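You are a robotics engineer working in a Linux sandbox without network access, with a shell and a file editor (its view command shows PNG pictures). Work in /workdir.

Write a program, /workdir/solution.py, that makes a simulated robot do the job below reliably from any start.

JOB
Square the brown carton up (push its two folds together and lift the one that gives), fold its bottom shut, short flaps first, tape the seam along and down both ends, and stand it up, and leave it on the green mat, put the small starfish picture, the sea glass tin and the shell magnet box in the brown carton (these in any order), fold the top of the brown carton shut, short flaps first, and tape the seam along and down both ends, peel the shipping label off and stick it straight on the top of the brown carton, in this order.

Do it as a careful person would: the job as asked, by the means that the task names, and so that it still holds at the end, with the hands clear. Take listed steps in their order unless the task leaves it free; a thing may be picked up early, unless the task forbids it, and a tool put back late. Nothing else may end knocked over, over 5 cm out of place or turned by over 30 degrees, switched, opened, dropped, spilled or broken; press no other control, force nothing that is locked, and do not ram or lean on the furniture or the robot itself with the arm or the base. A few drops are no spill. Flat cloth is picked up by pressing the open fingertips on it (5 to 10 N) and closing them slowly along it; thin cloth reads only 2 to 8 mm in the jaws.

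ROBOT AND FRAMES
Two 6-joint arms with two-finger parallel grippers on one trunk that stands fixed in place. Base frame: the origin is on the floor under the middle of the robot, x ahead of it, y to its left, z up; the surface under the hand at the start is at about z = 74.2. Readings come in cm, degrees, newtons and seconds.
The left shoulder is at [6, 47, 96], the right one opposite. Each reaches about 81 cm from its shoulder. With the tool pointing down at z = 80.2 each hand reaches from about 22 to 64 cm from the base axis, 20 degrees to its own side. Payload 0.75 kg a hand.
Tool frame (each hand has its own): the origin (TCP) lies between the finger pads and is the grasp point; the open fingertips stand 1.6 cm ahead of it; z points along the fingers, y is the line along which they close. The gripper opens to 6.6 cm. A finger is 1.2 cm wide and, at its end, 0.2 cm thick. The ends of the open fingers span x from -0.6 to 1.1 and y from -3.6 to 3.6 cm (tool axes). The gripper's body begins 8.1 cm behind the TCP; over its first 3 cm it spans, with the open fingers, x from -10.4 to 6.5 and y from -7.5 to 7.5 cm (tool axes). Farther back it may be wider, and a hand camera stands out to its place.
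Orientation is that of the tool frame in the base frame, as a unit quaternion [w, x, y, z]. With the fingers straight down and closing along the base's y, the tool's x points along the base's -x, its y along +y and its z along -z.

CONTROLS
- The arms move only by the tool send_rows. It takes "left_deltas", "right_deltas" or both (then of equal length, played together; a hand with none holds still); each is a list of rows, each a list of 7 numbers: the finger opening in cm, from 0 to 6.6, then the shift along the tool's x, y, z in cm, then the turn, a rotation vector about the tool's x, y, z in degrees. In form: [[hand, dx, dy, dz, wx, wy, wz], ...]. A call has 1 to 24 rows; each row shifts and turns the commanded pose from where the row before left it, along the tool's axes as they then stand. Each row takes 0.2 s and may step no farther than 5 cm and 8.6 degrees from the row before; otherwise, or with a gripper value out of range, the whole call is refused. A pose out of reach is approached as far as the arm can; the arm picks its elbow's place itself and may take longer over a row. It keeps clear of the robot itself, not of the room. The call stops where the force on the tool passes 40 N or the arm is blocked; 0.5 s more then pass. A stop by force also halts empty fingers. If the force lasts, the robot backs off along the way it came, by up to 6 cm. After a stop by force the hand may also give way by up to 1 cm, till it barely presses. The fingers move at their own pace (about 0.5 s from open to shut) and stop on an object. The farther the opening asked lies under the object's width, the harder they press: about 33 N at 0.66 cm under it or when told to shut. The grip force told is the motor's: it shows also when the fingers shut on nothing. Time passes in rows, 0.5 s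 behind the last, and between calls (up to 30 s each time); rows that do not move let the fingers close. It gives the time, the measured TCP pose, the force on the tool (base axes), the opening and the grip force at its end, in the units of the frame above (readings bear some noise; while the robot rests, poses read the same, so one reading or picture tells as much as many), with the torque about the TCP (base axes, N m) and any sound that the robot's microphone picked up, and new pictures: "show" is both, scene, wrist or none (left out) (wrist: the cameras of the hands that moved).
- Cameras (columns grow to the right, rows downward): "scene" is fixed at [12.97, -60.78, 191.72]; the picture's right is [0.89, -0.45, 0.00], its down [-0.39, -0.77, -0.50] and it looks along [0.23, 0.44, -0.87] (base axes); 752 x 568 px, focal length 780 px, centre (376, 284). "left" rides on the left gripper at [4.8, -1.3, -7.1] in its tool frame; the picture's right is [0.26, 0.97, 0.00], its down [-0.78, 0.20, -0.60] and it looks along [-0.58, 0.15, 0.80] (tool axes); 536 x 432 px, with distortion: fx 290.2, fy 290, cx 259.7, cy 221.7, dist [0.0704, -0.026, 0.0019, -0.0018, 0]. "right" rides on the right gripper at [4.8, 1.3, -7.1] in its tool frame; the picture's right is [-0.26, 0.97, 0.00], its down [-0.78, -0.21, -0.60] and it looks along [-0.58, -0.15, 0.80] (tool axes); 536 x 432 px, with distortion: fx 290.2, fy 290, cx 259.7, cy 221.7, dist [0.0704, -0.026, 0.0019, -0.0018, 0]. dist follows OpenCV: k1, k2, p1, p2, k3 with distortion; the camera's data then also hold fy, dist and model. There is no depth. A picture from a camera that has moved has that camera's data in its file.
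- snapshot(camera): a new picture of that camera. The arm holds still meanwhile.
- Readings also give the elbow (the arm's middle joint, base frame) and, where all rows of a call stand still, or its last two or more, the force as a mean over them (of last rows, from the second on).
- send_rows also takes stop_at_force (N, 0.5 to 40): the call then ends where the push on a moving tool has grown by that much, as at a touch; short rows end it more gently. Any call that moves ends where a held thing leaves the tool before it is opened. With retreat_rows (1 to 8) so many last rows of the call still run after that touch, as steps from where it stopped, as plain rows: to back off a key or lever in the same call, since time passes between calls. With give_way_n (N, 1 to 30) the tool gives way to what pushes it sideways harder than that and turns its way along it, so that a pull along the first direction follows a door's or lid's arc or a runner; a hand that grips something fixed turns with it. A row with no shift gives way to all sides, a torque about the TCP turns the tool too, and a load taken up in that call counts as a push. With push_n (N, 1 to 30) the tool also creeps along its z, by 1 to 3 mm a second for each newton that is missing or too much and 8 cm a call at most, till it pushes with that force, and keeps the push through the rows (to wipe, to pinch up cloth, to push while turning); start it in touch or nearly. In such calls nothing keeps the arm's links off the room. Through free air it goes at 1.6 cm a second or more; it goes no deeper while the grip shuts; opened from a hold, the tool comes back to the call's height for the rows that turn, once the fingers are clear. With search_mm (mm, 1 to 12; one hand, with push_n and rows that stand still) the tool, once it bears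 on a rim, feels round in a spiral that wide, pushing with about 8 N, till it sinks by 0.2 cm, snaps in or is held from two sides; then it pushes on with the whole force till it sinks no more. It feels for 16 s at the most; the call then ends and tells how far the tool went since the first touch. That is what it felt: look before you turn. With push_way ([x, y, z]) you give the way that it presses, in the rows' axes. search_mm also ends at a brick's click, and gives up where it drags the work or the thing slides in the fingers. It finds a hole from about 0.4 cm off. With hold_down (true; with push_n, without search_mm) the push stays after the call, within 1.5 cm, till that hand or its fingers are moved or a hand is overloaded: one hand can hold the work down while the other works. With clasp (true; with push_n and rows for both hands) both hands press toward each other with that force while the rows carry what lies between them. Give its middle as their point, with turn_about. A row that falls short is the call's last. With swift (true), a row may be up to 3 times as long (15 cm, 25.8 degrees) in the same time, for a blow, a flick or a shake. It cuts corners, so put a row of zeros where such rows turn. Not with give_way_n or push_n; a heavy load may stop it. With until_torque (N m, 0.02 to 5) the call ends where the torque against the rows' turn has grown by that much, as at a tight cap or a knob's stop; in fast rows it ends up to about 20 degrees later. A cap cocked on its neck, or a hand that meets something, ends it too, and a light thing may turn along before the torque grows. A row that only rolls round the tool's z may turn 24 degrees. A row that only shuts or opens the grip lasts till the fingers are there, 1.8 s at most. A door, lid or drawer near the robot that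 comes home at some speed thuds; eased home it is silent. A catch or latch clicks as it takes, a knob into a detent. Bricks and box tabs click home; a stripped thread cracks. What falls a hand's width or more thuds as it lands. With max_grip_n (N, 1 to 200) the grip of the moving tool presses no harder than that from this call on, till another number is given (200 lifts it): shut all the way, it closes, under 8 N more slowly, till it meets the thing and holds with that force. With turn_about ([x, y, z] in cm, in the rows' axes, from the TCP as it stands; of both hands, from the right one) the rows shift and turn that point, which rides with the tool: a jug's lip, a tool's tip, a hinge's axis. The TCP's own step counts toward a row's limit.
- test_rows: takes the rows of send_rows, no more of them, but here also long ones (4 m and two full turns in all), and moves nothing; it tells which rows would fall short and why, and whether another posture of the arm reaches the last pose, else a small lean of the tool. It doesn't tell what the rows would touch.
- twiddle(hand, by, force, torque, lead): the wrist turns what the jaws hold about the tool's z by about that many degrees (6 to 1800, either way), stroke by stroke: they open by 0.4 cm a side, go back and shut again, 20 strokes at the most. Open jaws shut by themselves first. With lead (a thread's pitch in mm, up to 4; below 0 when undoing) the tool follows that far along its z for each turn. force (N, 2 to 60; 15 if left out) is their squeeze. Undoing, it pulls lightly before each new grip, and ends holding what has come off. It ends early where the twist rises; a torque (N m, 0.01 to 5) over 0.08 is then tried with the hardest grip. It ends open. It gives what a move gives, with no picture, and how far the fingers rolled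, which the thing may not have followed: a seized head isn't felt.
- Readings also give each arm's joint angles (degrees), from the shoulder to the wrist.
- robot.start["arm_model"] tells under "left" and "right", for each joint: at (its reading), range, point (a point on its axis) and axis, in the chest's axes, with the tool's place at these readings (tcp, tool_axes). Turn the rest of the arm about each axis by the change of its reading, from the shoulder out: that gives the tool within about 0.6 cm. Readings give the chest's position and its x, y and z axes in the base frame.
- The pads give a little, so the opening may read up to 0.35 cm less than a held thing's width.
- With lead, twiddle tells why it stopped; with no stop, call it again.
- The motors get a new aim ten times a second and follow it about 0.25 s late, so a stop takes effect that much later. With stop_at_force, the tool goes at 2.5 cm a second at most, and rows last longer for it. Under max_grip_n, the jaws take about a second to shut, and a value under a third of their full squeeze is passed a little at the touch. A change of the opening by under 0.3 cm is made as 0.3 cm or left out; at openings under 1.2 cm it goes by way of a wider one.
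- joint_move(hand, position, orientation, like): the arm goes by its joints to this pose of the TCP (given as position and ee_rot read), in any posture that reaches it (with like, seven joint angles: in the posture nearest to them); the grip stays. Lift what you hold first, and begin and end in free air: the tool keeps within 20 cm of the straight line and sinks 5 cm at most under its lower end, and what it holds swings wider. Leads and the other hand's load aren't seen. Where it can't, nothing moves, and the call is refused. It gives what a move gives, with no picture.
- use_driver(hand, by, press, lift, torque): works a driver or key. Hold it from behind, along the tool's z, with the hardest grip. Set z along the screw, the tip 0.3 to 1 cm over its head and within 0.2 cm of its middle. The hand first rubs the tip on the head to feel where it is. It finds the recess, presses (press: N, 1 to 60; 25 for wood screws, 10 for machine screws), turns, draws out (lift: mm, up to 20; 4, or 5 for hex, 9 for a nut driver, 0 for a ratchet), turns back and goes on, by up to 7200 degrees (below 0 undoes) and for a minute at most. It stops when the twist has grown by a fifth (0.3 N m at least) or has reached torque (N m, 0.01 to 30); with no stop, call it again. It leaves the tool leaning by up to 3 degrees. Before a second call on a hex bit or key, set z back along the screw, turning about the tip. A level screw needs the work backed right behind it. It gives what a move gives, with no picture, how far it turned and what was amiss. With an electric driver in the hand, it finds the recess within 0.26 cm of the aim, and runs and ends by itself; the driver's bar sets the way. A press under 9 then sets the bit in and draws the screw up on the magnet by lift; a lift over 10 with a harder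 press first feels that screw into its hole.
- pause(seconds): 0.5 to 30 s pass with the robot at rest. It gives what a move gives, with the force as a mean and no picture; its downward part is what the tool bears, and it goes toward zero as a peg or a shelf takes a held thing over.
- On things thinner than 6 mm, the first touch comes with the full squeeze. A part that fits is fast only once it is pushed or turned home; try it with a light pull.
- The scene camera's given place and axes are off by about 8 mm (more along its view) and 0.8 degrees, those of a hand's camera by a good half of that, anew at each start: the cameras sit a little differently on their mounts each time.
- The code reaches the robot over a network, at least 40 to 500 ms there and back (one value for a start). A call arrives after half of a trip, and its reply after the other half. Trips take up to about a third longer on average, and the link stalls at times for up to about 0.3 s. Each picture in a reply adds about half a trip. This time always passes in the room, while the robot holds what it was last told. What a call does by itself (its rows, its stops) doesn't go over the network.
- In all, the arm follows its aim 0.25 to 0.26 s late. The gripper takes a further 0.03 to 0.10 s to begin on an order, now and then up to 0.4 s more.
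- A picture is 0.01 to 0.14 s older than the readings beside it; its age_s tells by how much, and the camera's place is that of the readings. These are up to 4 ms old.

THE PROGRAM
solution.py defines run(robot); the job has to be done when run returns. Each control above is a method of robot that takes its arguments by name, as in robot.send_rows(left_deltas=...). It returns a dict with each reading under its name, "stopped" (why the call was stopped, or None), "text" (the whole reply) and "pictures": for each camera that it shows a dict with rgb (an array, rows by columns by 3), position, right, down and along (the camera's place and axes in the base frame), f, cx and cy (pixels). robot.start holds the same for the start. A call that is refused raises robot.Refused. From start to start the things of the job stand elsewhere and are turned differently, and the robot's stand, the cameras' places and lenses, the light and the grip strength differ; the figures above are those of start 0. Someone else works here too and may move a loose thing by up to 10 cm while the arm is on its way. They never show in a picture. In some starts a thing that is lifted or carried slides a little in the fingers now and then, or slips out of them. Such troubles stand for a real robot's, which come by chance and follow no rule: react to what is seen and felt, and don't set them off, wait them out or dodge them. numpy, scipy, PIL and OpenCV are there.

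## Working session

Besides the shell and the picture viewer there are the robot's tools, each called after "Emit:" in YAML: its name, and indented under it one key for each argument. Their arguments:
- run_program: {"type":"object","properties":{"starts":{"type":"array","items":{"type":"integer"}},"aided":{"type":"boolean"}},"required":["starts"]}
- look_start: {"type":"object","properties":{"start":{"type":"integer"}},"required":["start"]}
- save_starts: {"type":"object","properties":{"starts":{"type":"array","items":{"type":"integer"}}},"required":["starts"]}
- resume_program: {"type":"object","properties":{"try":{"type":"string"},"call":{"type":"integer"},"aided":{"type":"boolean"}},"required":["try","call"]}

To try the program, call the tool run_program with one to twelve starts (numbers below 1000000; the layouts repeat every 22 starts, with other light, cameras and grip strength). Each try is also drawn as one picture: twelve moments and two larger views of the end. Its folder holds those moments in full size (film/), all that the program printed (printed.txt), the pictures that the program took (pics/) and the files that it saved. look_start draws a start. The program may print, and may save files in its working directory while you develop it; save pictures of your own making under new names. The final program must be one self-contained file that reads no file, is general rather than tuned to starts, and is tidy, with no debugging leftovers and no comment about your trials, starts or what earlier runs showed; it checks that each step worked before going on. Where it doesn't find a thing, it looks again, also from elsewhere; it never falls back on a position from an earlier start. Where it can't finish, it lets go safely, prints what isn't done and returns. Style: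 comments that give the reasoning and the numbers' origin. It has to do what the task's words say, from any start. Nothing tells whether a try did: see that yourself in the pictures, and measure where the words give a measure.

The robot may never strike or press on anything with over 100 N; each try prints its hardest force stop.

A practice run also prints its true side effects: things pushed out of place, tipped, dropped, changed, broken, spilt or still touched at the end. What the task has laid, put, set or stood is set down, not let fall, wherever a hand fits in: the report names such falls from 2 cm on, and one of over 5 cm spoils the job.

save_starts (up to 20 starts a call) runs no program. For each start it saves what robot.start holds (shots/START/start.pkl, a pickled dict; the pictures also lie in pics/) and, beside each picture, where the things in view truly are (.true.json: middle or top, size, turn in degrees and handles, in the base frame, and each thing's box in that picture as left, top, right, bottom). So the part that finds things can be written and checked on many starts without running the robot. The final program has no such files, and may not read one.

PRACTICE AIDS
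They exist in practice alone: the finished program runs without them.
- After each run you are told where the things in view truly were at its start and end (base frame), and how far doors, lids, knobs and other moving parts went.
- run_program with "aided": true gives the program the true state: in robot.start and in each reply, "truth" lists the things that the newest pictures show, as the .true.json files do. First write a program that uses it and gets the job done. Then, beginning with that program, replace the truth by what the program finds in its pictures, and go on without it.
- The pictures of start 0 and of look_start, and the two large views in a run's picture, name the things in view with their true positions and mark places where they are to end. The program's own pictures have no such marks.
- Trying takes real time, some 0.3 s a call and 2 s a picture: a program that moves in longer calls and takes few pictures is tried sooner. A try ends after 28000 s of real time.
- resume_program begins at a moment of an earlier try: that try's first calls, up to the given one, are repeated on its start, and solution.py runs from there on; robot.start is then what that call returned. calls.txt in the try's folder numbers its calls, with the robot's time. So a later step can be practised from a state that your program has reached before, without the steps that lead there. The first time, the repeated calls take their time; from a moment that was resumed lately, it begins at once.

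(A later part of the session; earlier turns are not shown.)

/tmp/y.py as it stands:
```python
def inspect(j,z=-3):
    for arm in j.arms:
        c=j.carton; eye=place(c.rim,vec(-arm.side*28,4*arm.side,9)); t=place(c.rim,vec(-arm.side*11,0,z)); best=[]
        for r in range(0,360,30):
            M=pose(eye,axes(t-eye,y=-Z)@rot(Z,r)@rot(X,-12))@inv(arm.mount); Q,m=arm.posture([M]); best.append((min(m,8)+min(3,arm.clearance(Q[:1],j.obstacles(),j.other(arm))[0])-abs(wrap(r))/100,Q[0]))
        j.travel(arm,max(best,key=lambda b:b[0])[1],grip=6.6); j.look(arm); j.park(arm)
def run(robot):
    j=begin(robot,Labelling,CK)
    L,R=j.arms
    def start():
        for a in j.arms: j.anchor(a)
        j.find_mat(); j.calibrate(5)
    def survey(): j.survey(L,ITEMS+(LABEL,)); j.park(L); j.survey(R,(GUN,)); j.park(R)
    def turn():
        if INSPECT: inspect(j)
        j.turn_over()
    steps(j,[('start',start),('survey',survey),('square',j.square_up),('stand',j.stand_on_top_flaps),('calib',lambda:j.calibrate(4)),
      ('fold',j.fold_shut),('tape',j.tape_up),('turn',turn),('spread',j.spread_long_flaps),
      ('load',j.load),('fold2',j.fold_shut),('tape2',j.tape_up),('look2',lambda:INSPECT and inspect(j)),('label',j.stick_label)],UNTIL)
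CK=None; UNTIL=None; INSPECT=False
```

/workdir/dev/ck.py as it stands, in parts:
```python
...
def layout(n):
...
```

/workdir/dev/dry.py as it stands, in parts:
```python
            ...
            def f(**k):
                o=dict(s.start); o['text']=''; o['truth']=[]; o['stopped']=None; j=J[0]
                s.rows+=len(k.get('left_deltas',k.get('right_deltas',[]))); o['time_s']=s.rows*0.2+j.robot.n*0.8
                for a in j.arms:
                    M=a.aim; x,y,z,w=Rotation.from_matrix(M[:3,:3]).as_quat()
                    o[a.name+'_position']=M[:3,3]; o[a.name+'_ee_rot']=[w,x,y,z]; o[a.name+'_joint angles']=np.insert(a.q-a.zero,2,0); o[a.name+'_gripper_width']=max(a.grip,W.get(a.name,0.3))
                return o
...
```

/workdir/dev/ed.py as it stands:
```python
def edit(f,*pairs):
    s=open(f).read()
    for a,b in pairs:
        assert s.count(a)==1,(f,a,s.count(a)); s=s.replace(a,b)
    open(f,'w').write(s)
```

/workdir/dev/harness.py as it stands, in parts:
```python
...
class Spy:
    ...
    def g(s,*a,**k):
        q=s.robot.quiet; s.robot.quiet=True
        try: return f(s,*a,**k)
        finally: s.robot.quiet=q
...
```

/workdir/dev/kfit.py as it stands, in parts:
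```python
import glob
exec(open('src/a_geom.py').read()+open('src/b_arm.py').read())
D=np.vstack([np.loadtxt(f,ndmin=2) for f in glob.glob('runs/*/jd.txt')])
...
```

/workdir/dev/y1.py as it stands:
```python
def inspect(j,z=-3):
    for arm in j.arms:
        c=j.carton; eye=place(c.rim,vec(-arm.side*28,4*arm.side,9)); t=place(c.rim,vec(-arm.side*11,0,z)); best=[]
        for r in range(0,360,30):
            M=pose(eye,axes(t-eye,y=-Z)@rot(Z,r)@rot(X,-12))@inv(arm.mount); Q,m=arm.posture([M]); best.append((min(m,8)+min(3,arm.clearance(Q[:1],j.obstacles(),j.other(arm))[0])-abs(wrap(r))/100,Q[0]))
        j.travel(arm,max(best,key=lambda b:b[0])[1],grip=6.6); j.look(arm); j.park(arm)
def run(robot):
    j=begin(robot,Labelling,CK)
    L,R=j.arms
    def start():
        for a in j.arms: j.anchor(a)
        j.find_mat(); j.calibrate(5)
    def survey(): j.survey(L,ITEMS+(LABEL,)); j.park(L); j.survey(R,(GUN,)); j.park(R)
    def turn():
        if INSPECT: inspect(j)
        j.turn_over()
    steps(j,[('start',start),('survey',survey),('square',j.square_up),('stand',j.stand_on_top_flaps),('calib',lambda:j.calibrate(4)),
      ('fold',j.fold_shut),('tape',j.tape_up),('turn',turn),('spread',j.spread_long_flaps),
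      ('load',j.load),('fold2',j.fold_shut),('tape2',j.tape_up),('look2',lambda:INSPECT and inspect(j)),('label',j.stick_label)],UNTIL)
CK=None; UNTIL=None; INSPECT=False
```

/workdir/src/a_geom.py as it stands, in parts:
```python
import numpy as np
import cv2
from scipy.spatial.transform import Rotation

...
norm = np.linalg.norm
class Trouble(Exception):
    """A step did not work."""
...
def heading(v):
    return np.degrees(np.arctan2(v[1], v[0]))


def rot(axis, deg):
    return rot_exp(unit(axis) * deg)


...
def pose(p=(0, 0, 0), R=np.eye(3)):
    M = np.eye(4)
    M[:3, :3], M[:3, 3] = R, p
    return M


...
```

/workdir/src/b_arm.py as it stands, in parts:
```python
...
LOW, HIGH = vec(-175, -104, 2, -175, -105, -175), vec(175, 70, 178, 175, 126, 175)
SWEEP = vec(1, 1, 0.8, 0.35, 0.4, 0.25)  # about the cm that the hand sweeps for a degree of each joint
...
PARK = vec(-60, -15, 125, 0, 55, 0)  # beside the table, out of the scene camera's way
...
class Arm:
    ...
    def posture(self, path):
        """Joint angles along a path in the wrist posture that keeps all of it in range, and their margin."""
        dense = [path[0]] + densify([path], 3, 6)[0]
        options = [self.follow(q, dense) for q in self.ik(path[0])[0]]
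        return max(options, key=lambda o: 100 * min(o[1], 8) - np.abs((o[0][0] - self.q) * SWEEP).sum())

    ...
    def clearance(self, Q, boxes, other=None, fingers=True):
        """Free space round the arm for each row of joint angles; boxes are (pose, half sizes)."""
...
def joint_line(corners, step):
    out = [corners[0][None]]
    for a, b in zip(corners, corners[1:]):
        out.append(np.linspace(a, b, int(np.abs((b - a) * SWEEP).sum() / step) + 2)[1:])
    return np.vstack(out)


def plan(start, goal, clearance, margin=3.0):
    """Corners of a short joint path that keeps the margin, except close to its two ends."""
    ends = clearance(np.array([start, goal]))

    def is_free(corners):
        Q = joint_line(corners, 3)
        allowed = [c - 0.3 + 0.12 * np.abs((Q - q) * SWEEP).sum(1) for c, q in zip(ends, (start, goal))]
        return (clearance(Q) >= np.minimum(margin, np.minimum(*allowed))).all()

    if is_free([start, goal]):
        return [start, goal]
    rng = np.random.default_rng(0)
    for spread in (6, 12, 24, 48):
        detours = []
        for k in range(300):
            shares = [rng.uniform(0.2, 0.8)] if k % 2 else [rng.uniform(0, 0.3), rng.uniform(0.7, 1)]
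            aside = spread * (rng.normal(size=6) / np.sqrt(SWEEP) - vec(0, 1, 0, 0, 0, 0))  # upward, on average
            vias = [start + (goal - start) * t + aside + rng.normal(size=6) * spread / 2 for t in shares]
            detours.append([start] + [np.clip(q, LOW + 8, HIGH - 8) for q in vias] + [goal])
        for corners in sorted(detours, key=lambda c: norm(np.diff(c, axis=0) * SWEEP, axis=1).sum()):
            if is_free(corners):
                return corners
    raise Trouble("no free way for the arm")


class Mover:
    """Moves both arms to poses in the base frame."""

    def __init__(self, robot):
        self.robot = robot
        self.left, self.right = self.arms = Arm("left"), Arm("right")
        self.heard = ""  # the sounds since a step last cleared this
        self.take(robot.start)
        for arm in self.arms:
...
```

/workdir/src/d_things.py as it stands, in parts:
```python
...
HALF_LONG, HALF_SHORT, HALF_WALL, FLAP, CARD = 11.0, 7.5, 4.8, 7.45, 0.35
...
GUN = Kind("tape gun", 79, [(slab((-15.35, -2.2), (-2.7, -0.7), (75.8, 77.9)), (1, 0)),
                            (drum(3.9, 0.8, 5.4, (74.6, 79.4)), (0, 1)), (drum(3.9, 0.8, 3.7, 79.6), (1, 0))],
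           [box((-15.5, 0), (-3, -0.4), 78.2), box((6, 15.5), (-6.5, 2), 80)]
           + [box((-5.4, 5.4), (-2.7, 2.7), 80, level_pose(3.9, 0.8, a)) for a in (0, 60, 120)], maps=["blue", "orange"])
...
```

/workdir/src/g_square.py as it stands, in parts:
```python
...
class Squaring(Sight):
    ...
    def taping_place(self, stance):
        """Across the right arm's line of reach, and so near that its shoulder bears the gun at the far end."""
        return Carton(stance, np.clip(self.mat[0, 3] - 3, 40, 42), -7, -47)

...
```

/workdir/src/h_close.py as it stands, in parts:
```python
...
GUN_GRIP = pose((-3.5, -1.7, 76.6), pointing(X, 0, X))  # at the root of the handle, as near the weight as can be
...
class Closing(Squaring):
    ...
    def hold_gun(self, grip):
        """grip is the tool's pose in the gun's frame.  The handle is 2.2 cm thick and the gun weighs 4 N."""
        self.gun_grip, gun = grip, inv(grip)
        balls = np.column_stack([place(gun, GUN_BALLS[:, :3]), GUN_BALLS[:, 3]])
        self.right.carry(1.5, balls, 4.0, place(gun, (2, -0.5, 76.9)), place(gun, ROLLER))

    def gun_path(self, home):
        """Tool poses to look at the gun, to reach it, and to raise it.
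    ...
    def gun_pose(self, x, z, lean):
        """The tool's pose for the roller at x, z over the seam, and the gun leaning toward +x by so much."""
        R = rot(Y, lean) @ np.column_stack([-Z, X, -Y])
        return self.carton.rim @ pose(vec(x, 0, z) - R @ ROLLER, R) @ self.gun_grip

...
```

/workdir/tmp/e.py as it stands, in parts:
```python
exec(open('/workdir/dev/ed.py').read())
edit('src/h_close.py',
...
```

```bash
cd /workdir && cat dev/harness.py dev/dry.py dev/dr.sh dev/set.sh dev/mk.sh dev/sum.sh dev/lg2.sh dev/ck.py dev/v.py
```

```text
# ======================= DEV HARNESS =======================
import pickle, time, traceback, glob
np.set_printoptions(precision=1, suppress=True, linewidth=200)
def log(*a):
    with open('log.txt','a') as f: print(*a,file=f)
class Spy:
    def __init__(s,robot,n=0):
        s._r=robot; s.start=robot.start; s.Refused=robot.Refused; s.n=n; s.tr={}; s.job=None; s.rd=np.eye(4); s.quiet=False; s.last=None; s.seen(robot.start)
    def seen(s,o):
        s.fresh={t['name'].replace('brown carton ',''):dict(t) for t in o.get('truth',[])}
        j=s.job
        if j and j.sightings and 'green mat' in s.tr and j.mat is not None and hasattr(j,'calibrated'):
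            T=j.mat@inv(level_pose(*s.tr['green mat']['top'][:2],0))
            for n,t in s.fresh.items():
                if n!='green mat':
                    for k in('centre','top','handles'):
                        if k in t and np.size(t[k]) and not isinstance(t[k][0],dict): t[k]=np.round(place(T,t[k]),1).tolist()
                    if 'yaw' in t: t['yaw']+=heading(T[:,0])
        s.tr.update(s.fresh)
    def line(s):
        m='    T '+' '.join(''.join(w[0] for w in n.split()[:2])+':%.0f'%t['now'] for n,t in sorted(s.fresh.items()) if 'now' in t and abs(t['now'])>1.5 and n not in('right wall','back wall'))
        c=s.fresh.get('brown carton')
        if c: m+=' C%s y%.0f t%.0f'%(c['centre'],c['yaw'],c['tilt'])
        g=s.fresh.get('blue tape gun'); j=s.job
        if g and j and j.right.weight and g.get('handles'):
            G=inv(j.gun_grip@inv(s.rd)); h=g['handles'][0]; h=h['at'] if isinstance(h,dict) else h
            a,b=place(inv(G),vec(*g['centre']))-(0,0,76.9),place(inv(G),vec(*h))-(0,0,76.9); d=a-b
            m+=' G[%.1f %.1f %.1f] tw%.0f,%.0f'%(*a,heading(d)-heading((9.38,1.66)),heading((d[0],d[2])))
        if m!=s.last: log(m)
        s.last=m
    def __getattr__(s,name):
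        def call(**kw):
            if name=='send_rows' and SHOW and not s.quiet and 'show' not in kw: kw['show']=SHOW
            o=getattr(s._r,name)(**kw); s.n+=1; s.seen(o)
            for l in o['text'].split('\n'):
                if l and not l.startswith(('left_','right_','chest','time','left joints','right joints','taken','stopped','stops so far')): log(s.n,'!!',l[:200])
            if o.get('stopped'): log(s.n,'STOP',o['stopped'][:130])
            if name=='send_rows' and not s.quiet:
                out=''
                for a in s.job.arms:
                    if a.name+'_deltas' in kw:
                        r=a.fk(np.delete(o[a.name+'_joint angles'],2)+a.zero); p=place(r,a.point); s.rd=r if a.name=='right' else s.rd
                        out+=' %s%s e%s F%s g%.2g'%(a.name[0],np.round(p,1),np.round(p-place(a.aim,a.point),1),np.round(o[a.name+'_wrist_force']).astype(int),o[a.name+'_gripper_width'])
                log(s.n,out)
                if s.fresh: s.line()
            return o
        return call
SHOW=None
KINDS={k.name:k for k in list(globals().values()) if isinstance(k,Kind)}
def flat(v):
    if isinstance(v,Kind): return '__kind:'+v.name
    if isinstance(v,dict): return {flat(k):flat(x) for k,x in v.items()}
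    if isinstance(v,(list,tuple,set)): return type(v)(flat(x) for x in v)
    if hasattr(v,'__dict__') and type(v).__name__ in globals(): return {'__cls':type(v).__name__,'__id':id(v),**flat(v.__dict__)}
    return v
def unflat(v,seen):
    if isinstance(v,str) and v.startswith('__kind:'): return KINDS[v[7:]]
    if isinstance(v,dict) and '__cls' in v:
        if v['__id'] not in seen:
            o=seen[v['__id']]=object.__new__(globals()[v['__cls']]); o.__dict__.update({k:unflat(x,seen) for k,x in v.items() if not k.startswith('__')})
        return seen[v['__id']]
    if isinstance(v,dict): return {unflat(k,seen):unflat(x,seen) for k,x in v.items()}
    if isinstance(v,(list,tuple,set)): return type(v)(unflat(x,seen) for x in v)
    return v
def key(o): return 'ck_%s.pkl'%'_'.join('%.1f'%x for x in (*o['left_position'],*o['right_position']))
def state(j): return flat({k:v for k,v in j.__dict__.items() if k not in('robot','reply')})
def ckpt(j,name):
    pickle.dump((j.robot.n,j.reply['time_s'],name,j.robot.tr,state(j)),open('ck_%d.pkl'%j.robot.n,'wb')); log('==',name,'call',j.robot.n,'t %.0f'%j.reply['time_s'])
def begin(robot,cls,ck=None):
    spy=Spy(robot)
    if 'scene' not in spy.start.get('pictures',{}): spy.start={**spy.start,'pictures':pickle.load(open('/workdir/shots/0/start.pkl','rb'))['pictures']}
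    j=cls(spy); spy.job=j; j.at=None
    if ck:
        best=None
        for f in glob.glob('/workdir/runs/%s/ck_%d.pkl'%ck if isinstance(ck,tuple) else '/workdir/runs/%s_*/ck_*.pkl'%ck):
            c=pickle.load(open(f,'rb')); d=c[4]; e=np.abs(d['left']['motors']-j.left.motors).sum()+np.abs(d['right']['motors']-j.right.motors).sum()+abs(c[1]-robot.start['time_s'])
            if best is None or e<best[0]: best=e,f,c
        spy.n,_,name,t,d=best[2]; spy.tr={**t,**spy.tr}; j.__dict__.update(unflat(d,{})); j.at=name; j.scene_as_told=d.get('scene_as_told',j.scene); log('resumed',best[1],name,'%.1f'%best[0])
        for a in j.arms: a.__dict__.update({**Arm(a.name).__dict__,**a.__dict__})
    return j
def snap(j,c='scene'): j.robot.snapshot(camera=c); j.robot.line()
def hush(f):
    def g(s,*a,**k):
        q=s.robot.quiet; s.robot.quiet=True
        try: return f(s,*a,**k)
        finally: s.robot.quiet=q
    return g
for _n in ('travel','settle'): setattr(Mover,_n,hush(getattr(Mover,_n)))
def after(cls,name,g):
    f=getattr(cls,name)
    def h(s,*a,**k):
        t=time.process_time()
        try: r=f(s,*a,**k)
        except Trouble as e: log('  ',name,'raised',e); raise
        g(s,r,time.process_time()-t,*a,**k); return r
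    setattr(cls,name,h)
def true_carton(j):
    t=j.robot.tr; c=t.get('brown carton'); i=t.get('inside')
    if not i: return ''
    s=t['left wall']['now'] if 'left wall' in t else 0
    if j.carton.stance=='lying':
        p=vec(*c['centre'])+rot(Z,c['yaw'])@X*7.5*cos(s) if 'brown carton' in j.robot.fresh else vec(*i['top'])+rot(Z,i['yaw'])@vec(7.5*cos(s),4.24,0)
    else: p=vec(*c['centre'])+rot(Z,c['yaw']+(s if j.carton.stance=='on flaps' else -s))@X*7.6
    k=j.carton; return 'err [%.1f %.1f] turn %.1f skew %.0f'%(k.x-p[0],k.y-p[1],wrap(k.turn-(c or i)['yaw'],180),k.skew-s)+('' if 'brown carton' in j.robot.fresh else ' (stale)')
def show_carton(j,*a,**k):
    c=j.carton; log('   carton [%.1f %.1f] turn %.1f skew %.0f'%(c.x,c.y,c.turn,c.skew),np.round(c.flaps),true_carton(j),'agree %.2f'%MATCH[-1][0],'misfit %.0f'%MATCH[-1][1],'cpu %.1f'%a[1]); j.robot.line()
MATCH=[]
after(View,'match',lambda s,r,t,*a,**k: MATCH.append((r[1],s.misfit)))
after(Sight,'find_carton',show_carton); after(Sight,'find_mat',show_carton)
def _cal(j,r,t,*a):
    j.calibrated=1
    m=j.robot.tr.get('green mat'); log('   calib',[sum(s[0] is a for s in j.sightings) for a in j.arms],'mat',j.mat[:2,3]-(m['top'][:2] if m else 0),'%.1f'%heading(j.mat[:,0]),j.left.zero,j.right.zero); show_carton(j,r,t)
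after(Sight,'calibrate',_cal)
TRUE={'starfish picture':'small starfish picture','tape gun':'blue tape gun'}
def _spot(j,M,t,view,kind,*a):
    T=j.robot.tr.get(TRUE.get(kind.name,kind.name))
    if M is None: log('   spot',kind.name,'none %.2f'%view.score)
    else: log('   spot',kind.name,'%.2f'%view.score,M[:2,3],'%.0f'%heading(M[:,0]),*(['err',M[:2,3]-T['centre'][:2],'%.0f'%wrap(heading(M[:,0])-T['yaw']-90*(kind is LABEL))] if T else []))
after(Sight,'spot',_spot)
def _look(j,v,t,arm=None):
    with open('looks.pkl','ab') as f: pickle.dump((j.robot.n,arm.name if arm else 'scene',v.pose,np.packbits(v.clear>0),flat({k:x for k,x in j.__dict__.items() if k in('mat','carton','places','held')}),[(a.read,a.width,a.q_read) for a in j.arms],j.robot.fresh),f)
after(Sight,'look',_look)
def _gun(j,r,t):
    G=inv(GUN_GRIP)@j.gun_grip; log('   in hand',place(j.gun_grip,(0,0,0))-GUN_GRIP[:3,3],rot_log(G[:3,:3]),'agree %.2f'%MATCH[-1][0]); j.robot.rd=j.right.read; j.robot.line()
after(Closing,'find_gun_in_hand',_gun)
def _search(v,r,t,kind,*a):
    if kind.name=='label': log('   label on top',r[0],'%.2f'%r[1])
after(View,'search',_search)
def steps(j,todo,until=None):
    names=[n for n,_ in todo]
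    try:
        for n,f in todo[names.index(j.at) if j.at else 0:]:
            ckpt(j,n)
            if n==until: break
            f()
        else: ckpt(j,'end')
    except Exception: log(''.join(traceback.format_exc().splitlines(True)[-7:]))
# dry run of solution.py: perception replaced by expectations. usage: dry.py start [start...]
import runpy,pickle,sys,os,json,glob,time,numpy as np
os.makedirs('/tmp/dry'+sys.argv[1],exist_ok=True); os.chdir('/tmp/dry'+sys.argv[1])
S=runpy.run_path('/workdir/tmp/solution.py'); g=S['run'].__globals__; globals().update({k:v for k,v in g.items() if not k.startswith('__')})
def go(n):
    open('log.txt','w'); T={}
    for f in glob.glob(f'/workdir/shots/{n}/pics/*.true.json'): T.update({t['name']:t for t in json.load(open(f))['things']})
    class Fake:
        Refused=KeyError
        def __init__(s): s.start=pickle.load(open(f'/workdir/shots/{n}/start.pkl','rb')); s.start['truth']=[]; s.rows=0; s.ck()
        def ck(s):
            if 'CKP' in os.environ:
                c=pickle.load(open(glob.glob('/workdir/runs/%s*/ck_%s.pkl'%tuple(os.environ['CKP'].split(',')))[0],'rb')); s.start['time_s']=c[1]
                for a in('left','right'): s.start[a+'_joint angles']=np.insert(c[4][a]['motors'],2,0)
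        def __getattr__(s,name):
            def f(**k):
                o=dict(s.start); o['text']=''; o['truth']=[]; o['stopped']=None; j=J[0]
                s.rows+=len(k.get('left_deltas',k.get('right_deltas',[]))); o['time_s']=s.rows*0.2+j.robot.n*0.8
                for a in j.arms:
                    M=a.aim; x,y,z,w=Rotation.from_matrix(M[:3,:3]).as_quat()
                    o[a.name+'_position']=M[:3,3]; o[a.name+'_ee_rot']=[w,x,y,z]; o[a.name+'_joint angles']=np.insert(a.q-a.zero,2,0); o[a.name+'_gripper_width']=max(a.grip,W.get(a.name,0.3))
                return o
            return f
    J=[]; W={}
    def begin_(*a,**k): J.append(begin(*a,**k)); return J[0]
    g['begin']=begin_
    def find_mat(s):
        t=T['brown carton inside']; c=vec(*t['top'])+rot(Z,t['yaw'])@vec(7.5,4.24,0); s.carton=Carton('lying',c[0],c[1],t['yaw'],2); s.mat=level_pose(*T['green mat']['top'][:2],0); s.park(*s.arms)
    np.random.seed(n+100*int(os.environ.get('SEED',0)))
    def calib(s,w):
        for a in s.arms:
            if w==5: e=np.random.normal(size=16)*ARM_DOUBT*float(os.environ.get('J',1)); a.adjust(e); a.q=a.q+e[:6]
            s.park(s.other(a))
            if 'v' in os.environ.get('DRY',''):
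                for q,_ in zip(s.grid_views(a),range(3)): s.travel(a,q)
        s.park(*s.arms)
    def find_carton(s,guess=None,*a,**k):
        s.carton=guess or s.carton
        st=[f.name for f in __import__('traceback').extract_stack()]
        if not any(n in st for n in('reach_for_carton','tape_seam','fold_shut')) or 'fold_long_flaps' in st and not getattr(s.carton,'j',0):
            if 'fold_long_flaps' in st and s.jit: return 0
            s.jit='fold_long_flaps' in st
            d=np.random.uniform(-1,1,4)*(1,1,3.5,0)*float(os.environ.get('J',1)); s.carton=s.carton.changed(d); return 2*s.jit
        return 0
    Sight.jit=False
    def spot(s,view,kind,*a):
        t=T.get(TRUE.get(kind.name,kind.name)) or ((lambda p:{'centre':p[:2],'yaw':p[2]})(json.load(open('/workdir/dev/guns.json'))[str(n)]) if kind is GUN else {'centre':[30,45],'yaw':0})
        view.score=1; W['left']={TIN:5.3,MAGNETS:4.9,PICTURE:5.1}.get(kind,0.3) if s.carton.stance=='on bottom' else 0.3; W['right']=2.1 if kind is GUN else 0.3
        return level_pose(*t['centre'][:2],t['yaw']+90*(kind is LABEL))
    class V:
        score=1
        def search(s,kind,*a): return spot(J[0],s,kind)[:3,3],1
    Sight.bare_mat=lambda s,v:0
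    Sight.find_mat=find_mat; Sight.calibrate=calib; Sight.find_carton=find_carton; Sight.spot=spot; Sight.look=lambda s,a=None:V()
    for f in glob.glob('/workdir/dev/dry_*.py'): exec(open(f).read(),{**globals(),**locals()})
    least={}; TW=[]
    def play(s,tracks,*a,**k):
        import traceback
        st=[f.name for f in traceback.extract_stack() if f.filename.endswith('solution.py') and f.name not in('g','h','run','steps','<lambda>')]
        if 'travel' in st and s.right in tracks and s.right.weight:
            R=s.right.frames(np.array(tracks[s.right]))[-1][1]; tw=np.abs(np.cross(s.right.balance,R[:,2])[:,1]*4).max(); TW.append(round(tw))
        if 'travel' not in st:
            st=st[1:] if st[0]=='tape_up' else st
            for arm,Q in tracks.items():
                Q=np.array(Q); m=min((Q-arm.zero-LOW).min(),(HIGH-Q+arm.zero).min(),min(5*arm.ik(arm.fk(q))[1] for q in Q)); w=arm.weight; arm.weight=0; c=arm.clearance(Q,s.things(),fingers=False).min(); arm.weight=w; kk=('.'.join(x[:12] for x in st[:int(os.environ.get('D',1))]),arm.name[0]); least[kk]=np.minimum(least.get(kk,(99,99,99)),(m,c,np.abs(Q[:,4]).min()))
        return PLAY(s,tracks,*a,**k)
    Mover.play=play; t0=time.time()
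    S['run'](Fake()); L=open('log.txt').read()
    print(n,'%.0fs cpu'%(time.time()-t0),[l for l in L.split('\n') if l.startswith('==')][-1],'tw',*TW,' '.join('%s.%s:%.0f/%.1f/s%.0f'%(*k,*v) for k,v in least.items() if v[0]<float(os.environ.get('M',6)) or v[1]<float(os.environ.get('C',1)) or v[2]<10))
    if 'File "' in L: print(L[L.index('  File "'):][-700:])
PLAY=Mover.play
for n in sys.argv[1:]: go(int(n))
#!/bin/bash
# dry run from the very start on two cores, leaving solution.py as it was
cd /workdir; sed "s/^CK=.*/CK=None; UNTIL=${U:-None}; INSPECT=False/" dev/y1.py > /tmp/y.py; cat src/[a-y]_*.py dev/harness.py /tmp/y.py > tmp/solution.py
export M=${M:-8} C=${C:-1} OMP_NUM_THREADS=1 OPENBLAS_NUM_THREADS=1
echo "$@" | xargs -n1 -P2 timeout 280 python3 dev/dry.py
#!/bin/bash
# set.sh CK UNTIL INSPECT
cd /workdir; sed -i "s/^CK=.*/CK=$1; UNTIL=${2:-None}; INSPECT=${3:-False}/" dev/y1.py; dev/mk.sh dev/y1.py
#!/bin/bash
cd /workdir; cat src/[a-y]_*.py dev/harness.py "$@" > solution.py; python3 -m py_compile solution.py
#!/bin/bash
# one or two lines per start of a batch
cd /workdir/runs; for r in $(ls -d $1_* | sort -t t -k3 -n); do echo "## ${r#*start} $(grep -h '^==' $r/log.txt | tail -1 | cut -c4-) | $(grep -h 'STOP\|thud\|raised' $r/log.txt | sed 's/STOP stopped in row//; s/; the commanded.*//; s/!! heard://; s/the held thing left the tool/LEFT/; s/ hand)//' | cut -c1-60 | tr '\n' ';' | cut -c1-300)"; grep -q 'File "' $r/log.txt && { grep 'File "' $r/log.txt | sed 's/.*, in //' | tr '\n' ' '; grep -v '^$' $r/log.txt | tail -1 | cut -c1-200; }; done
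#!/bin/bash
# like lg.sh with truth joined to the move line; no e[] for idle
W=${W:-200} /workdir/dev/lg.sh "$@" | awk '/^ T/{ $1=""; printf " |%s",$0; next}{printf "\n%s",$0} END{print ""}' | sed 's/ t90//; s/ \[[0-9 -]*\] err/ err/; s/ cpu.*[0-9] |/ |/; s/ cpu [0-9.]*$//' | sed "s, bb:90,,; s, fb:90,,; s, lb:90,,; s, rb:90,,; s, lw:89,,; s, lw:90,," | grep -v '^ *~\|^ *\^'
exec(open('/workdir/dev/v.py').read())
exec(open('/workdir/dev/harness.py').read())
def load(run,call=None):
    f=sorted(glob.glob(f'/workdir/runs/{run}*/ck_{call or "*"}.pkl'),key=lambda s:int(s.split('_')[-1][:-4]))[-1]
    c=pickle.load(open(f,'rb')); cls=[v for v in globals().values() if isinstance(v,type) and issubclass(v,Mover)]; j=object.__new__(max(cls,key=lambda c:len(c.__mro__))); j.__dict__.update(unflat(c[4],{})); j.tr=c[3]; return j
def layout(n):
    j=load('053',321); j.robot=None; T={}
    for f in glob.glob(f'/workdir/shots/{n}/pics/*.true.json'): T.update({t['name']:t for t in json.load(open(f))['things']})
    for a in j.arms: a.adjust(np.zeros(16))
    j.mat=level_pose(*T['green mat']['top'][:2],0); j.places={GUN:level_pose(*json.load(open('/workdir/dev/guns.json'))[str(n)])}
    for k in ITEMS+(LABEL,):
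        t=T.get(TRUE.get(k.name,k.name))
        if t: j.places[k]=level_pose(*t['centre'][:2],t['yaw']+90*(k is LABEL))
    return j
def looks(run):
    """[(call, camera, View, state, truth)] of a run."""
    d=glob.glob(f'/workdir/runs/{run}')[0]; out=[]; f=open(d+'/looks.pkl','rb'); cnt={}
    files={c:sorted(glob.glob(d+f'/pics/*_{c}.png'),key=lambda s:int(os.path.basename(s).split('_')[0])) for c in('scene','left','right')}
    for c in files: files[c]=[x for x in files[c] if not os.path.basename(x).startswith('000_')]
    while True:
        try: n,cam,P,clear,st,arms,tr=pickle.load(f)
        except EOFError: break
        k=cnt[cam]=cnt.get(cam,-1)+1
        def make(fn=files[cam][k],P=P,clear=clear):
            v=View(pic(fn)); v.pose=P; v.clear=np.unpackbits(clear)[:v.clear.size].reshape(v.clear.shape).astype(np.float32); v.file=fn; return v
        out.append((n,cam,make,unflat(st,{}),tr))
    return out
def at(run,step):
    for f in glob.glob(f'/workdir/runs/{run}/ck_*'):
        if pickle.load(open(f,'rb'))[2]==step: return load(run,f.split('_')[-1][:-4])
import sys,json,pickle,glob,time,os
os.chdir('/workdir')
for f in sorted(glob.glob('src/[a-y]_*.py')): exec(compile(open(f).read(),f,'exec'))
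np.set_printoptions(precision=2, suppress=True, linewidth=200)
def pic(f):
    f=f.replace('.png',''); d=json.load(open(f+'.json')); d['rgb']=cv2.imread(f+'.png')[:,:,::-1].copy(); return d
def things(s): return {t['name']:t for t in json.load(open(f'shots/{s}/pics/000_scene.true.json'))['things']}
def overlay(v,parts,col=(255,0,255)):
    im=v.rgb.copy(); p=v.paint(parts); e=cv2.morphologyEx(p,cv2.MORPH_GRADIENT,np.ones((2,2)))>0; im[e]=col; return im
def mont(ims,cols,sc=1,out='tmp/m.png'):
    ims=[cv2.resize(i,None,fx=sc,fy=sc,interpolation=cv2.INTER_AREA if sc<1 else cv2.INTER_CUBIC) for i in ims]; h=max(i.shape[0] for i in ims); w=max(i.shape[1] for i in ims)
    M=np.zeros((h*((len(ims)+cols-1)//cols),w*cols,3),'u1')
    for k,i in enumerate(ims): M[k//cols*h:k//cols*h+i.shape[0],k%cols*w:k%cols*w+i.shape[1]]=i
    cv2.imwrite(out,M[:,:,::-1])
def flat_truth(T):
    t=T['brown carton inside']; R=rot(Z,t['yaw']); c=vec(*t['top'])+R@vec(7.5,4.24,0); return Carton('lying',c[0],c[1],t['yaw'],2)
```

```bash
cd /workdir && cat dev/dry_a.py; cat > tmp/g1.py <<'E'
exec(open('/workdir/dev/ck.py').read())
for n in range(20):
    j=layout(n); r=j.right; r.q=PARK.copy(); r.q_read=PARK.copy(); j.left.q=j.left.q_read=PARK.copy()
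    home=j.places[GUN]; path=j.gun_path(home); Q,m=r.posture(path)
    out=[]
    for st in ('on flaps','on bottom'):
        j.carton=j.taping_place(st); j.hold_gun(GUN_GRIP@pose(R=rot(Y,5))); r.q=Q[-1]
        end, top = HALF_LONG + CARD + 1.2, CARD / 2 + 1.2; low=-4.2
        way = ((7, 6, 30), (17, 4, 45), (end, low, 48), (end, 0, 60), (0, top, 15), (-end, top, -30), (-end, low, -60), (-26, -2, 10))
        Q2,m2=r.posture([j.gun_pose(*p) for p in way]); out.append((np.round(Q2[0]),round(m2)))
    print(n,np.round(home[:2,3]),round(heading(home[:,0])),np.round(Q[0]),np.round(Q[-1]),round(m),*out)
E
python3 tmp/g1.py
```

```text
def _take(s,reply,f=Mover.__dict__.get('_t0') or Mover.take):
    f(s,reply); s.heard+='rip snap' if s.right.weight and s.carton and place(inv(s.carton.rim),place(s.right.aim,s.right.point))[0]<-21 else 'rip'
if '_t0' not in Mover.__dict__: Mover._t0=Mover.take
Mover.take=_take
Mover.feel=lambda s,arm,way,reach,*a,**k:(s.go({arm:shifted(arm.aim,way*reach/2)}),True)[1]
def _fg(s):
    s.hold_gun(GUN_GRIP@pose(R=rot(Y,float(os.environ.get('SW',np.random.uniform(1,11)))))); return 0
Closing.find_gun_in_hand=_fg
Labelling.check_label=lambda s:None
def _spot(s,view,kind,*a,f=Sight.spot): return None if kind is LABEL and s.left.grip==0 else f(s,view,kind,*a)
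Sight.spot=_spot
0 [ 50. -40.] 25 [-19.  24.  99.  46.  63. 120.] [-16.  48.  66.  42. 111. 140.] 13 (array([ 20.,   4., 111., -53., -32.,  76.]), 35) (array([ 20.,  12., 117., -39., -42.,  60.]), 26)
1 [ 48. -38.] 0 [ -16.    8.  124. -121.  -41.  -53.] [ -20.   30.  100. -127.  -87.  -40.] 9 (array([ 20.,   4., 111., -53., -32.,  76.]), 35) (array([ 20.,  12., 117., -39., -42.,  60.]), 26)
2 [ 50. -37.] -10 [ -11.    5.  129. -117.  -30.  -45.] [ -19.   26.  108. -120.  -78.  -38.] 9 (array([ 20.,   4., 111., -53., -32.,  76.]), 35) (array([ 20.,  12., 117., -39., -42.,  60.]), 26)
3 [ 45. -37.] -10 [ -13.   -2.  139. -113.  -30.  -51.] [ -21.   19.  120. -120.  -76.  -43.] 10 (array([ 20.,   4., 111., -53., -32.,  76.]), 35) (array([ 20.,  12., 117., -39., -42.,  60.]), 26)
4 [ 45. -37.] -10 [ -13.   -2.  139. -113.  -30.  -51.] [ -21.   19.  120. -120.  -76.  -43.] 10 (array([ 20.,   4., 111., -53., -32.,  76.]), 35) (array([ 20.,  12., 117., -39., -42.,  60.]), 26)
5 [ 45. -37.] -10 [ -13.   -2.  139. -113.  -30.  -51.] [ -21.   19.  120. -120.  -76.  -43.] 10 (array([ 20.,   4., 111., -53., -32.,  76.]), 35) (array([ 20.,  12., 117., -39., -42.,  60.]), 26)
6 [ 45. -37.] -10 [ -13.   -2.  139. -113.  -30.  -51.] [ -21.   19.  120. -120.  -76.  -43.] 10 (array([ 20.,   4., 111., -53., -32.,  76.]), 35) (array([ 20.,  12., 117., -39., -42.,  60.]), 26)
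7 [ 49. -41.] -10 [ -18.    5.  130. -117.  -34.  -50.] [ -24.   26.  108. -123.  -81.  -40.] 10 (array([ 19.,   7., 107., -55., -32.,  79.]), 35) (array([ 19.,  15., 113., -42., -41.,  62.]), 26)
8 [ 49. -43.] 20 [-23.  22. 103.  47.  62. 119.] [-21.  45.  72.  41. 108. 139.] 15 (array([ 20.,   4., 111., -53., -32.,  76.]), 35) (array([ 20.,  12., 117., -39., -42.,  60.]), 26)
9 [ 42. -38.] 5 [-21.   3. 133.  58.  45. 119.] [-22.  25. 110.  49.  88. 134.] 8 (array([ 20.,   4., 111., -53., -32.,  76.]), 35) (array([ 20.,  12., 117., -39., -42.,  60.]), 26)
10 [ 62. -43.] 0 [ -17.   30.   88. -133.  -50.  -38.] [ -18.   53.   50. -132.  -98.  -18.] 7 (array([ 19.,   7., 107., -55., -32.,  79.]), 35) (array([ 19.,  15., 113., -42., -41.,  62.]), 26)
11 [ 49. -41.] -8 [ -19.    6.  128. -119.  -37.  -51.] [ -24.   27.  105. -124.  -83.  -39.] 9 (array([ 19.,   7., 107., -55., -32.,  79.]), 35) (array([ 19.,  15., 113., -42., -41.,  62.]), 26)
12 [ 49. -41.] -8 [ -19.    6.  128. -119.  -37.  -51.] [ -24.   27.  105. -124.  -83.  -39.] 9 (array([ 19.,   7., 107., -55., -32.,  79.]), 35) (array([ 19.,  15., 113., -42., -41.,  62.]), 26)
13 [ 41. -37.] 20 [-19.   8. 125.  52.  54. 114.] [-17.  30. 100.  42.  96. 132.] 20 (array([ 20.,   4., 111., -53., -32.,  76.]), 35) (array([ 20.,  12., 117., -39., -42.,  60.]), 26)
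14 [ 44. -36.] -10 [ -11.   -5.  142. -112.  -29.  -51.] [ -21.   17.  123. -119.  -75.  -44.] 10 (array([ 20.,   4., 111., -53., -32.,  76.]), 35) (array([ 20.,  12., 117., -39., -42.,  60.]), 26)
15 [ 49. -41.] -8 [ -19.    6.  128. -119.  -37.  -51.] [ -24.   27.  105. -124.  -83.  -39.] 9 (array([ 19.,   7., 107., -55., -32.,  79.]), 35) (array([ 19.,  15., 113., -42., -41.,  62.]), 26)
16 [ 49. -41.] -8 [ -19.    6.  128. -119.  -37.  -51.] [ -24.   27.  105. -124.  -83.  -39.] 9 (array([ 19.,   7., 107., -55., -32.,  79.]), 35) (array([ 19.,  15., 113., -42., -41.,  62.]), 26)
17 [ 54. -40.] 15 [-17.  25.  98.  48.  57. 128.] [-17.  49.  64.  47. 106. 147.] 12 (array([ 19.,   7., 107., -55., -32.,  79.]), 35) (array([ 19.,  15., 113., -42., -41.,  62.]), 26)
18 [ 45. -37.] -10 [ -13.   -2.  139. -113.  -30.  -51.] [ -21.   19.  120. -120.  -76.  -43.] 10 (array([ 20.,   4., 111., -53., -32.,  76.]), 35) (array([ 20.,  12., 117., -39., -42.,  60.]), 26)
19 [ 45. -37.] -10 [ -12.   -3.  139. -113.  -30.  -51.] [ -21.   19.  120. -120.  -76.  -43.] 10 (array([ 20.,   4., 111., -53., -32.,  76.]), 35) (array([ 20.,  12., 117., -39., -42.,  60.]), 26)
```

```bash
cd /workdir && cat > dev/dry_b.py <<'E'
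def _plan(start,goal,cl,margin=3.0,f=g.get('_plan0') or g['plan']):
    try: return f(start,goal,cl,margin)
    except Trouble:
        import traceback
        print('NOWAY',[x.name for x in traceback.extract_stack()][-6:-1],np.round(start),np.round(goal),np.round(cl(joint_line([start,goal],8)),1)); raise
g.setdefault('_plan0',g['plan']); g['plan']=_plan
E
dev/dr.sh 1 8 2>&1 | cut -c1-600
```

```text
NOWAY ['tape_up', 'put_gun_back', 'approach', 'g', 'travel'] [ 66.   1. 104.  67. -23. -53.] [-22.  41.  77.  44. 103. 138.] [ 1.3  1.1  0.6 -0.3 -0.9 -1.3 -1.5 -1.6 -1.5 -1.  -0.3  0.4  0.6  0.7  0.8  0.7  0.6  0.3 -0.2 -0.5 -0.8 -1.  -1.1 -1.  -0.9 -0.6 -0.3 -0.  -1.2 -2.  -2.4 -2.2  0.7]
8 27s cpu == tape call 80 t 207 tw 11 1 square_up.l:2/2.2/s33 fold_shut.l:4/14.4/s21 take_gun.r:15/-2.1/s49
  File "/workdir/tmp/solution.py", line 498, in travel
    corners = plan(arm.q, goal, lambda Q: arm.clearance(Q, boxes, self.other(arm)))
  File "<string>", line 2, in _plan
  File "/workdir/tmp/solution.py", line 351, in plan
    raise Trouble("no free way for the arm")
<run_path>.Trouble: no free way for the arm


NOWAY ['tape_up', 'put_gun_back', 'approach', 'g', 'travel'] [ 67.   4. 115.  49. -26. -32.] [ -22.   24.  111. -120.  -77.  -46.] [ 1.3  0.3  0.2  1.1  4.5  6.2  7.1  8.7  7.   5.1  3.5  2.   0.8 -0.2 -1.  -1.8 -2.3 -2.8 -3.  -3.2 -3.2 -2.9 -2.5 -1.6  0.4  2.7]
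1 32s cpu == tape2 call 257 t 666 tw 11 11 10 fold_shut.l:7/9.3/s17 take_gun.r:8/-2.1/s39 tape_seam.r:28/-0.2/s22 put_gun_back.r:11/-2.9/s28 turn.l:25/0.6/s34 turn.r:5/1.3/s48 load.l:17/-2.2/s21
  File "/workdir/tmp/solution.py", line 498, in travel
    corners = plan(arm.q, goal, lambda Q: arm.clearance(Q, boxes, self.other(arm)))
  File "<string>", line 2, in _plan
  File "/workdir/tmp/solution.py", line 351, in plan
    raise Trouble("no free way for the arm")
<run_path>.Trouble: no free way for the arm
```

```bash
cd /workdir && cat dev/ed.py && python3 - <<'E'
exec(open('dev/ed.py').read())
s=open('src/b_arm.py').read()
a=s.index('def plan('); b=s.index('class Mover')
s=s[:a]+'''def plan(start, goal, clearance, margin=3.0):
    """Corners of a short joint path that keeps the margin, except close to its two ends."""
    ends, rng = clearance(np.array([start, goal])), np.random.default_rng(0)

    def keeps_clear(Q):
        allowed = [c - 0.3 + 0.12 * np.abs((Q - q) * SWEEP).sum(1) for c, q in zip(ends, (start, goal))]
        return clearance(Q) >= np.minimum(margin, np.minimum(*allowed))

    for spread in (0, 6, 12, 24, 48):  # up to two corners, ever farther from the straight line and mostly above it
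        aside = rng.normal(size=(150 if spread else 1, 6)) / np.sqrt(SWEEP) - (0, 1, 0, 0, 0, 0)
        vias = np.clip(np.linspace(start, goal, len(aside)) + spread * aside, LOW + 8, HIGH - 8)
        nodes = np.vstack([start, goal, vias[keeps_clear(vias)]])
        is_free = functools.cache(lambda a, b: keeps_clear(joint_line(nodes[[a, b]], 3)).all())
        lengths = norm((nodes[:, None] - nodes) * SWEEP, axis=-1)
        lengths += 3 * (lengths > 0)  # what a corner costs
        for index in np.argsort(lengths[0][:, None] + lengths + lengths[1], axis=None):
            a, b = divmod(int(index), len(nodes))
            if is_free(0, a) and is_free(b, 1) and is_free(a, b):
                return list(nodes[list(dict.fromkeys((0, a, b, 1)))])
    raise Trouble("no free way for the arm")


'''+s[b:]
open('src/b_arm.py','w').write(s)
edit('src/a_geom.py',('import numpy as np\nimport cv2\n','import functools\n\nimport cv2\nimport numpy as np\n'))
E
dev/dr.sh 0 1 2 3 4 5 6 7 8 9 2>&1 | cut -c1-400
```

```text
def edit(f,*pairs):
    s=open(f).read()
    for a,b in pairs:
        assert s.count(a)==1,(f,a,s.count(a)); s=s.replace(a,b)
    open(f,'w').write(s)
1 19s cpu == end call 372 t 954 tw 10 11 10 12 fold_shut.l:7/9.3/s17 take_gun.r:8/-2.1/s39 tape_seam.r:28/-0.2/s22 put_gun_back.r:11/-2.9/s24 turn.l:25/0.6/s34 turn.r:5/1.3/s48 load.l:17/-2.2/s21 stick_label.l:25/-1.4/s15
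0 21s cpu == end call 367 t 948 tw 11 2 2 12 10 2 3 11 fold_shut.l:5/9.6/s9 take_gun.r:12/-4.9/s48 tape_seam.r:22/0.3/s22 tape_seam.l:25/11.1/s9 put_gun_back.r:14/-4.9/s39 turn.l:10/1.0/s42 load.l:21/-2.2/s28 stick_label.l:25/-1.4/s19
2 23s cpu == end call 376 t 951 tw 11 11 9 11 stand_on_top.l:20/0.9/s42 fold_shut.l:6/9.4/s12 take_gun.r:9/-2.1/s30 tape_seam.r:25/0.5/s22 tape_seam.l:29/9.5/s10 put_gun_back.r:9/-2.9/s30 load.l:7/-2.2/s21 stick_label.l:19/-1.4/s14
3 25s cpu == end call 379 t 968 tw 11 11 10 11 fold_shut.l:5/10.4/s11 take_gun.r:13/-2.1/s30 tape_seam.r:25/0.1/s24 put_gun_back.r:13/-2.9/s24 turn.l:16/0.7/s46 load.l:10/-2.2/s32 stick_label.l:25/-1.4/s16
4 21s cpu == end call 374 t 941 tw 11 11 10 11 square_up.l:13/-0.5/s26 fold_shut.l:3/9.7/s15 take_gun.r:10/-2.1/s28 tape_seam.r:27/-0.4/s17 put_gun_back.r:9/-2.9/s17 turn.l:25/0.7/s46 load.l:12/-2.2/s27 stick_label.l:32/-1.4/s18
5 21s cpu == end call 375 t 952 tw 10 11 10 11 square_up.l:5/-0.5/s30 square_up.r:34/4.5/s9 fold_shut.l:4/9.9/s12 take_gun.r:8/-2.1/s29 tape_seam.r:25/0.7/s18 put_gun_back.r:7/-2.9/s18 turn.l:17/0.7/s47 load.l:6/-2.2/s31 stick_label.l:31/-1.4/s16
6 26s cpu == end call 382 t 962 tw 11 11 10 11 square_up.l:14/-0.1/s26 take_gun.r:8/-2.1/s29 tape_seam.r:24/0.8/s29 tape_seam.l:29/9.8/s9 put_gun_back.r:8/-2.9/s22 turn.l:15/0.4/s45 load.l:4/-2.2/s22 stick_label.l:30/-1.4/s19
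7 24s cpu == end call 363 t 937 tw 11 11 10 11 square_up.l:8/2.5/s33 fold_shut.l:2/11.4/s11 fold_shut.r:8/9.7/s24 take_gun.r:14/-2.1/s35 tape_seam.r:27/0.6/s22 put_gun_back.r:15/-2.9/s30 turn.l:16/0.0/s45 turn.r:18/0.8/s49 load.l:6/-2.2/s32 stick_label.l:18/-1.4/s27
8 26s cpu == end call 371 t 961 tw 12 1 4 11 10 1 7 11 square_up.l:2/2.2/s33 fold_shut.l:4/9.7/s10 take_gun.r:15/-2.1/s49 tape_seam.r:24/0.6/s22 put_gun_back.r:18/-2.9/s41 load.l:16/-2.2/s29 stick_label.l:14/-1.4/s20
9 28s cpu == end call 376 t 958 tw 12 1 1 11 11 1 1 11 square_up.l:13/0.1/s22 fold_shut.l:2/10.0/s13 take_gun.r:8/-2.1/s34 tape_seam.r:26/-0.5/s29 put_gun_back.r:8/-2.9/s27 turn.l:21/0.8/s47 load.l:15/-2.2/s27 stick_label.l:21/-1.5/s15
```

```bash
cd /workdir && python3 - <<'E'
exec(open('dev/ed.py').read())
edit('dev/dry.py',("least[kk]=np.minimum(least.get(kk,(99,99,99)),(m,c,np.abs(Q[:,4]).min()))","least[kk]=np.minimum(least.get(kk,(99,99,99)),(m,c,np.abs(Q[:,4]).min()))\n                if m<float(os.environ.get('V',-9)): mm=np.minimum(Q-arm.zero-LOW,HIGH-Q+arm.zero).min(1); print('   ',n,s.carton.stance,'.'.join(st),arm.name,'%.0f'%m,np.round(Q[mm.argmin()]),np.round(s.carton.turn))"))
E
V=6 dev/dr.sh 7 9 8 5 2>&1 | cut -c1-200 | grep -v cpu
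```

```text
    9 on flaps fold_shut.fold_short_flaps.crease.go left 2 [ 58.  45.  25.   8.  99. -78.] -47
    7 on flaps fold_shut.fold_short_flaps.crease.go left 2 [ 56.  46.  24.   9. 100. -79.] -47
    5 lying square_up.go left 5 [ 26.  64.  54.  48.  72. -22.] -118.0
    5 lying square_up.go left 6 [ 27.  64.  55.  48.  72. -22.] -118.0
    5 on flaps fold_shut.fold_short_flaps.crease.go left 4 [ 58.  44.  29.   9.  98. -78.] -47
    8 lying square_up.go left 5 [36. 65. 45. 33. 69. -4.] -118.0
    8 lying square_up.go left 5 [37. 66. 44. 33. 69. -3.] -118.0
    8 lying square_up.press left 5 [37. 66. 44. 33. 69. -3.] -118.0
    8 lying square_up.go left 5 [37. 66. 44. 33. 69. -3.] -118.0
    8 lying square_up.go left 5 [37. 66. 44. 33. 69. -3.] -118.0
    8 lying square_up.go left 2 [ 32.  69.  45.  49.  71. -15.] -118.0
    8 lying square_up.go left 2 [ 33.  68.  45.  49.  71. -14.] -118.0
    8 on flaps fold_shut.fold_short_flaps.crease.go left 4 [ 60.  43.  31.   8.  96. -76.] -47
```

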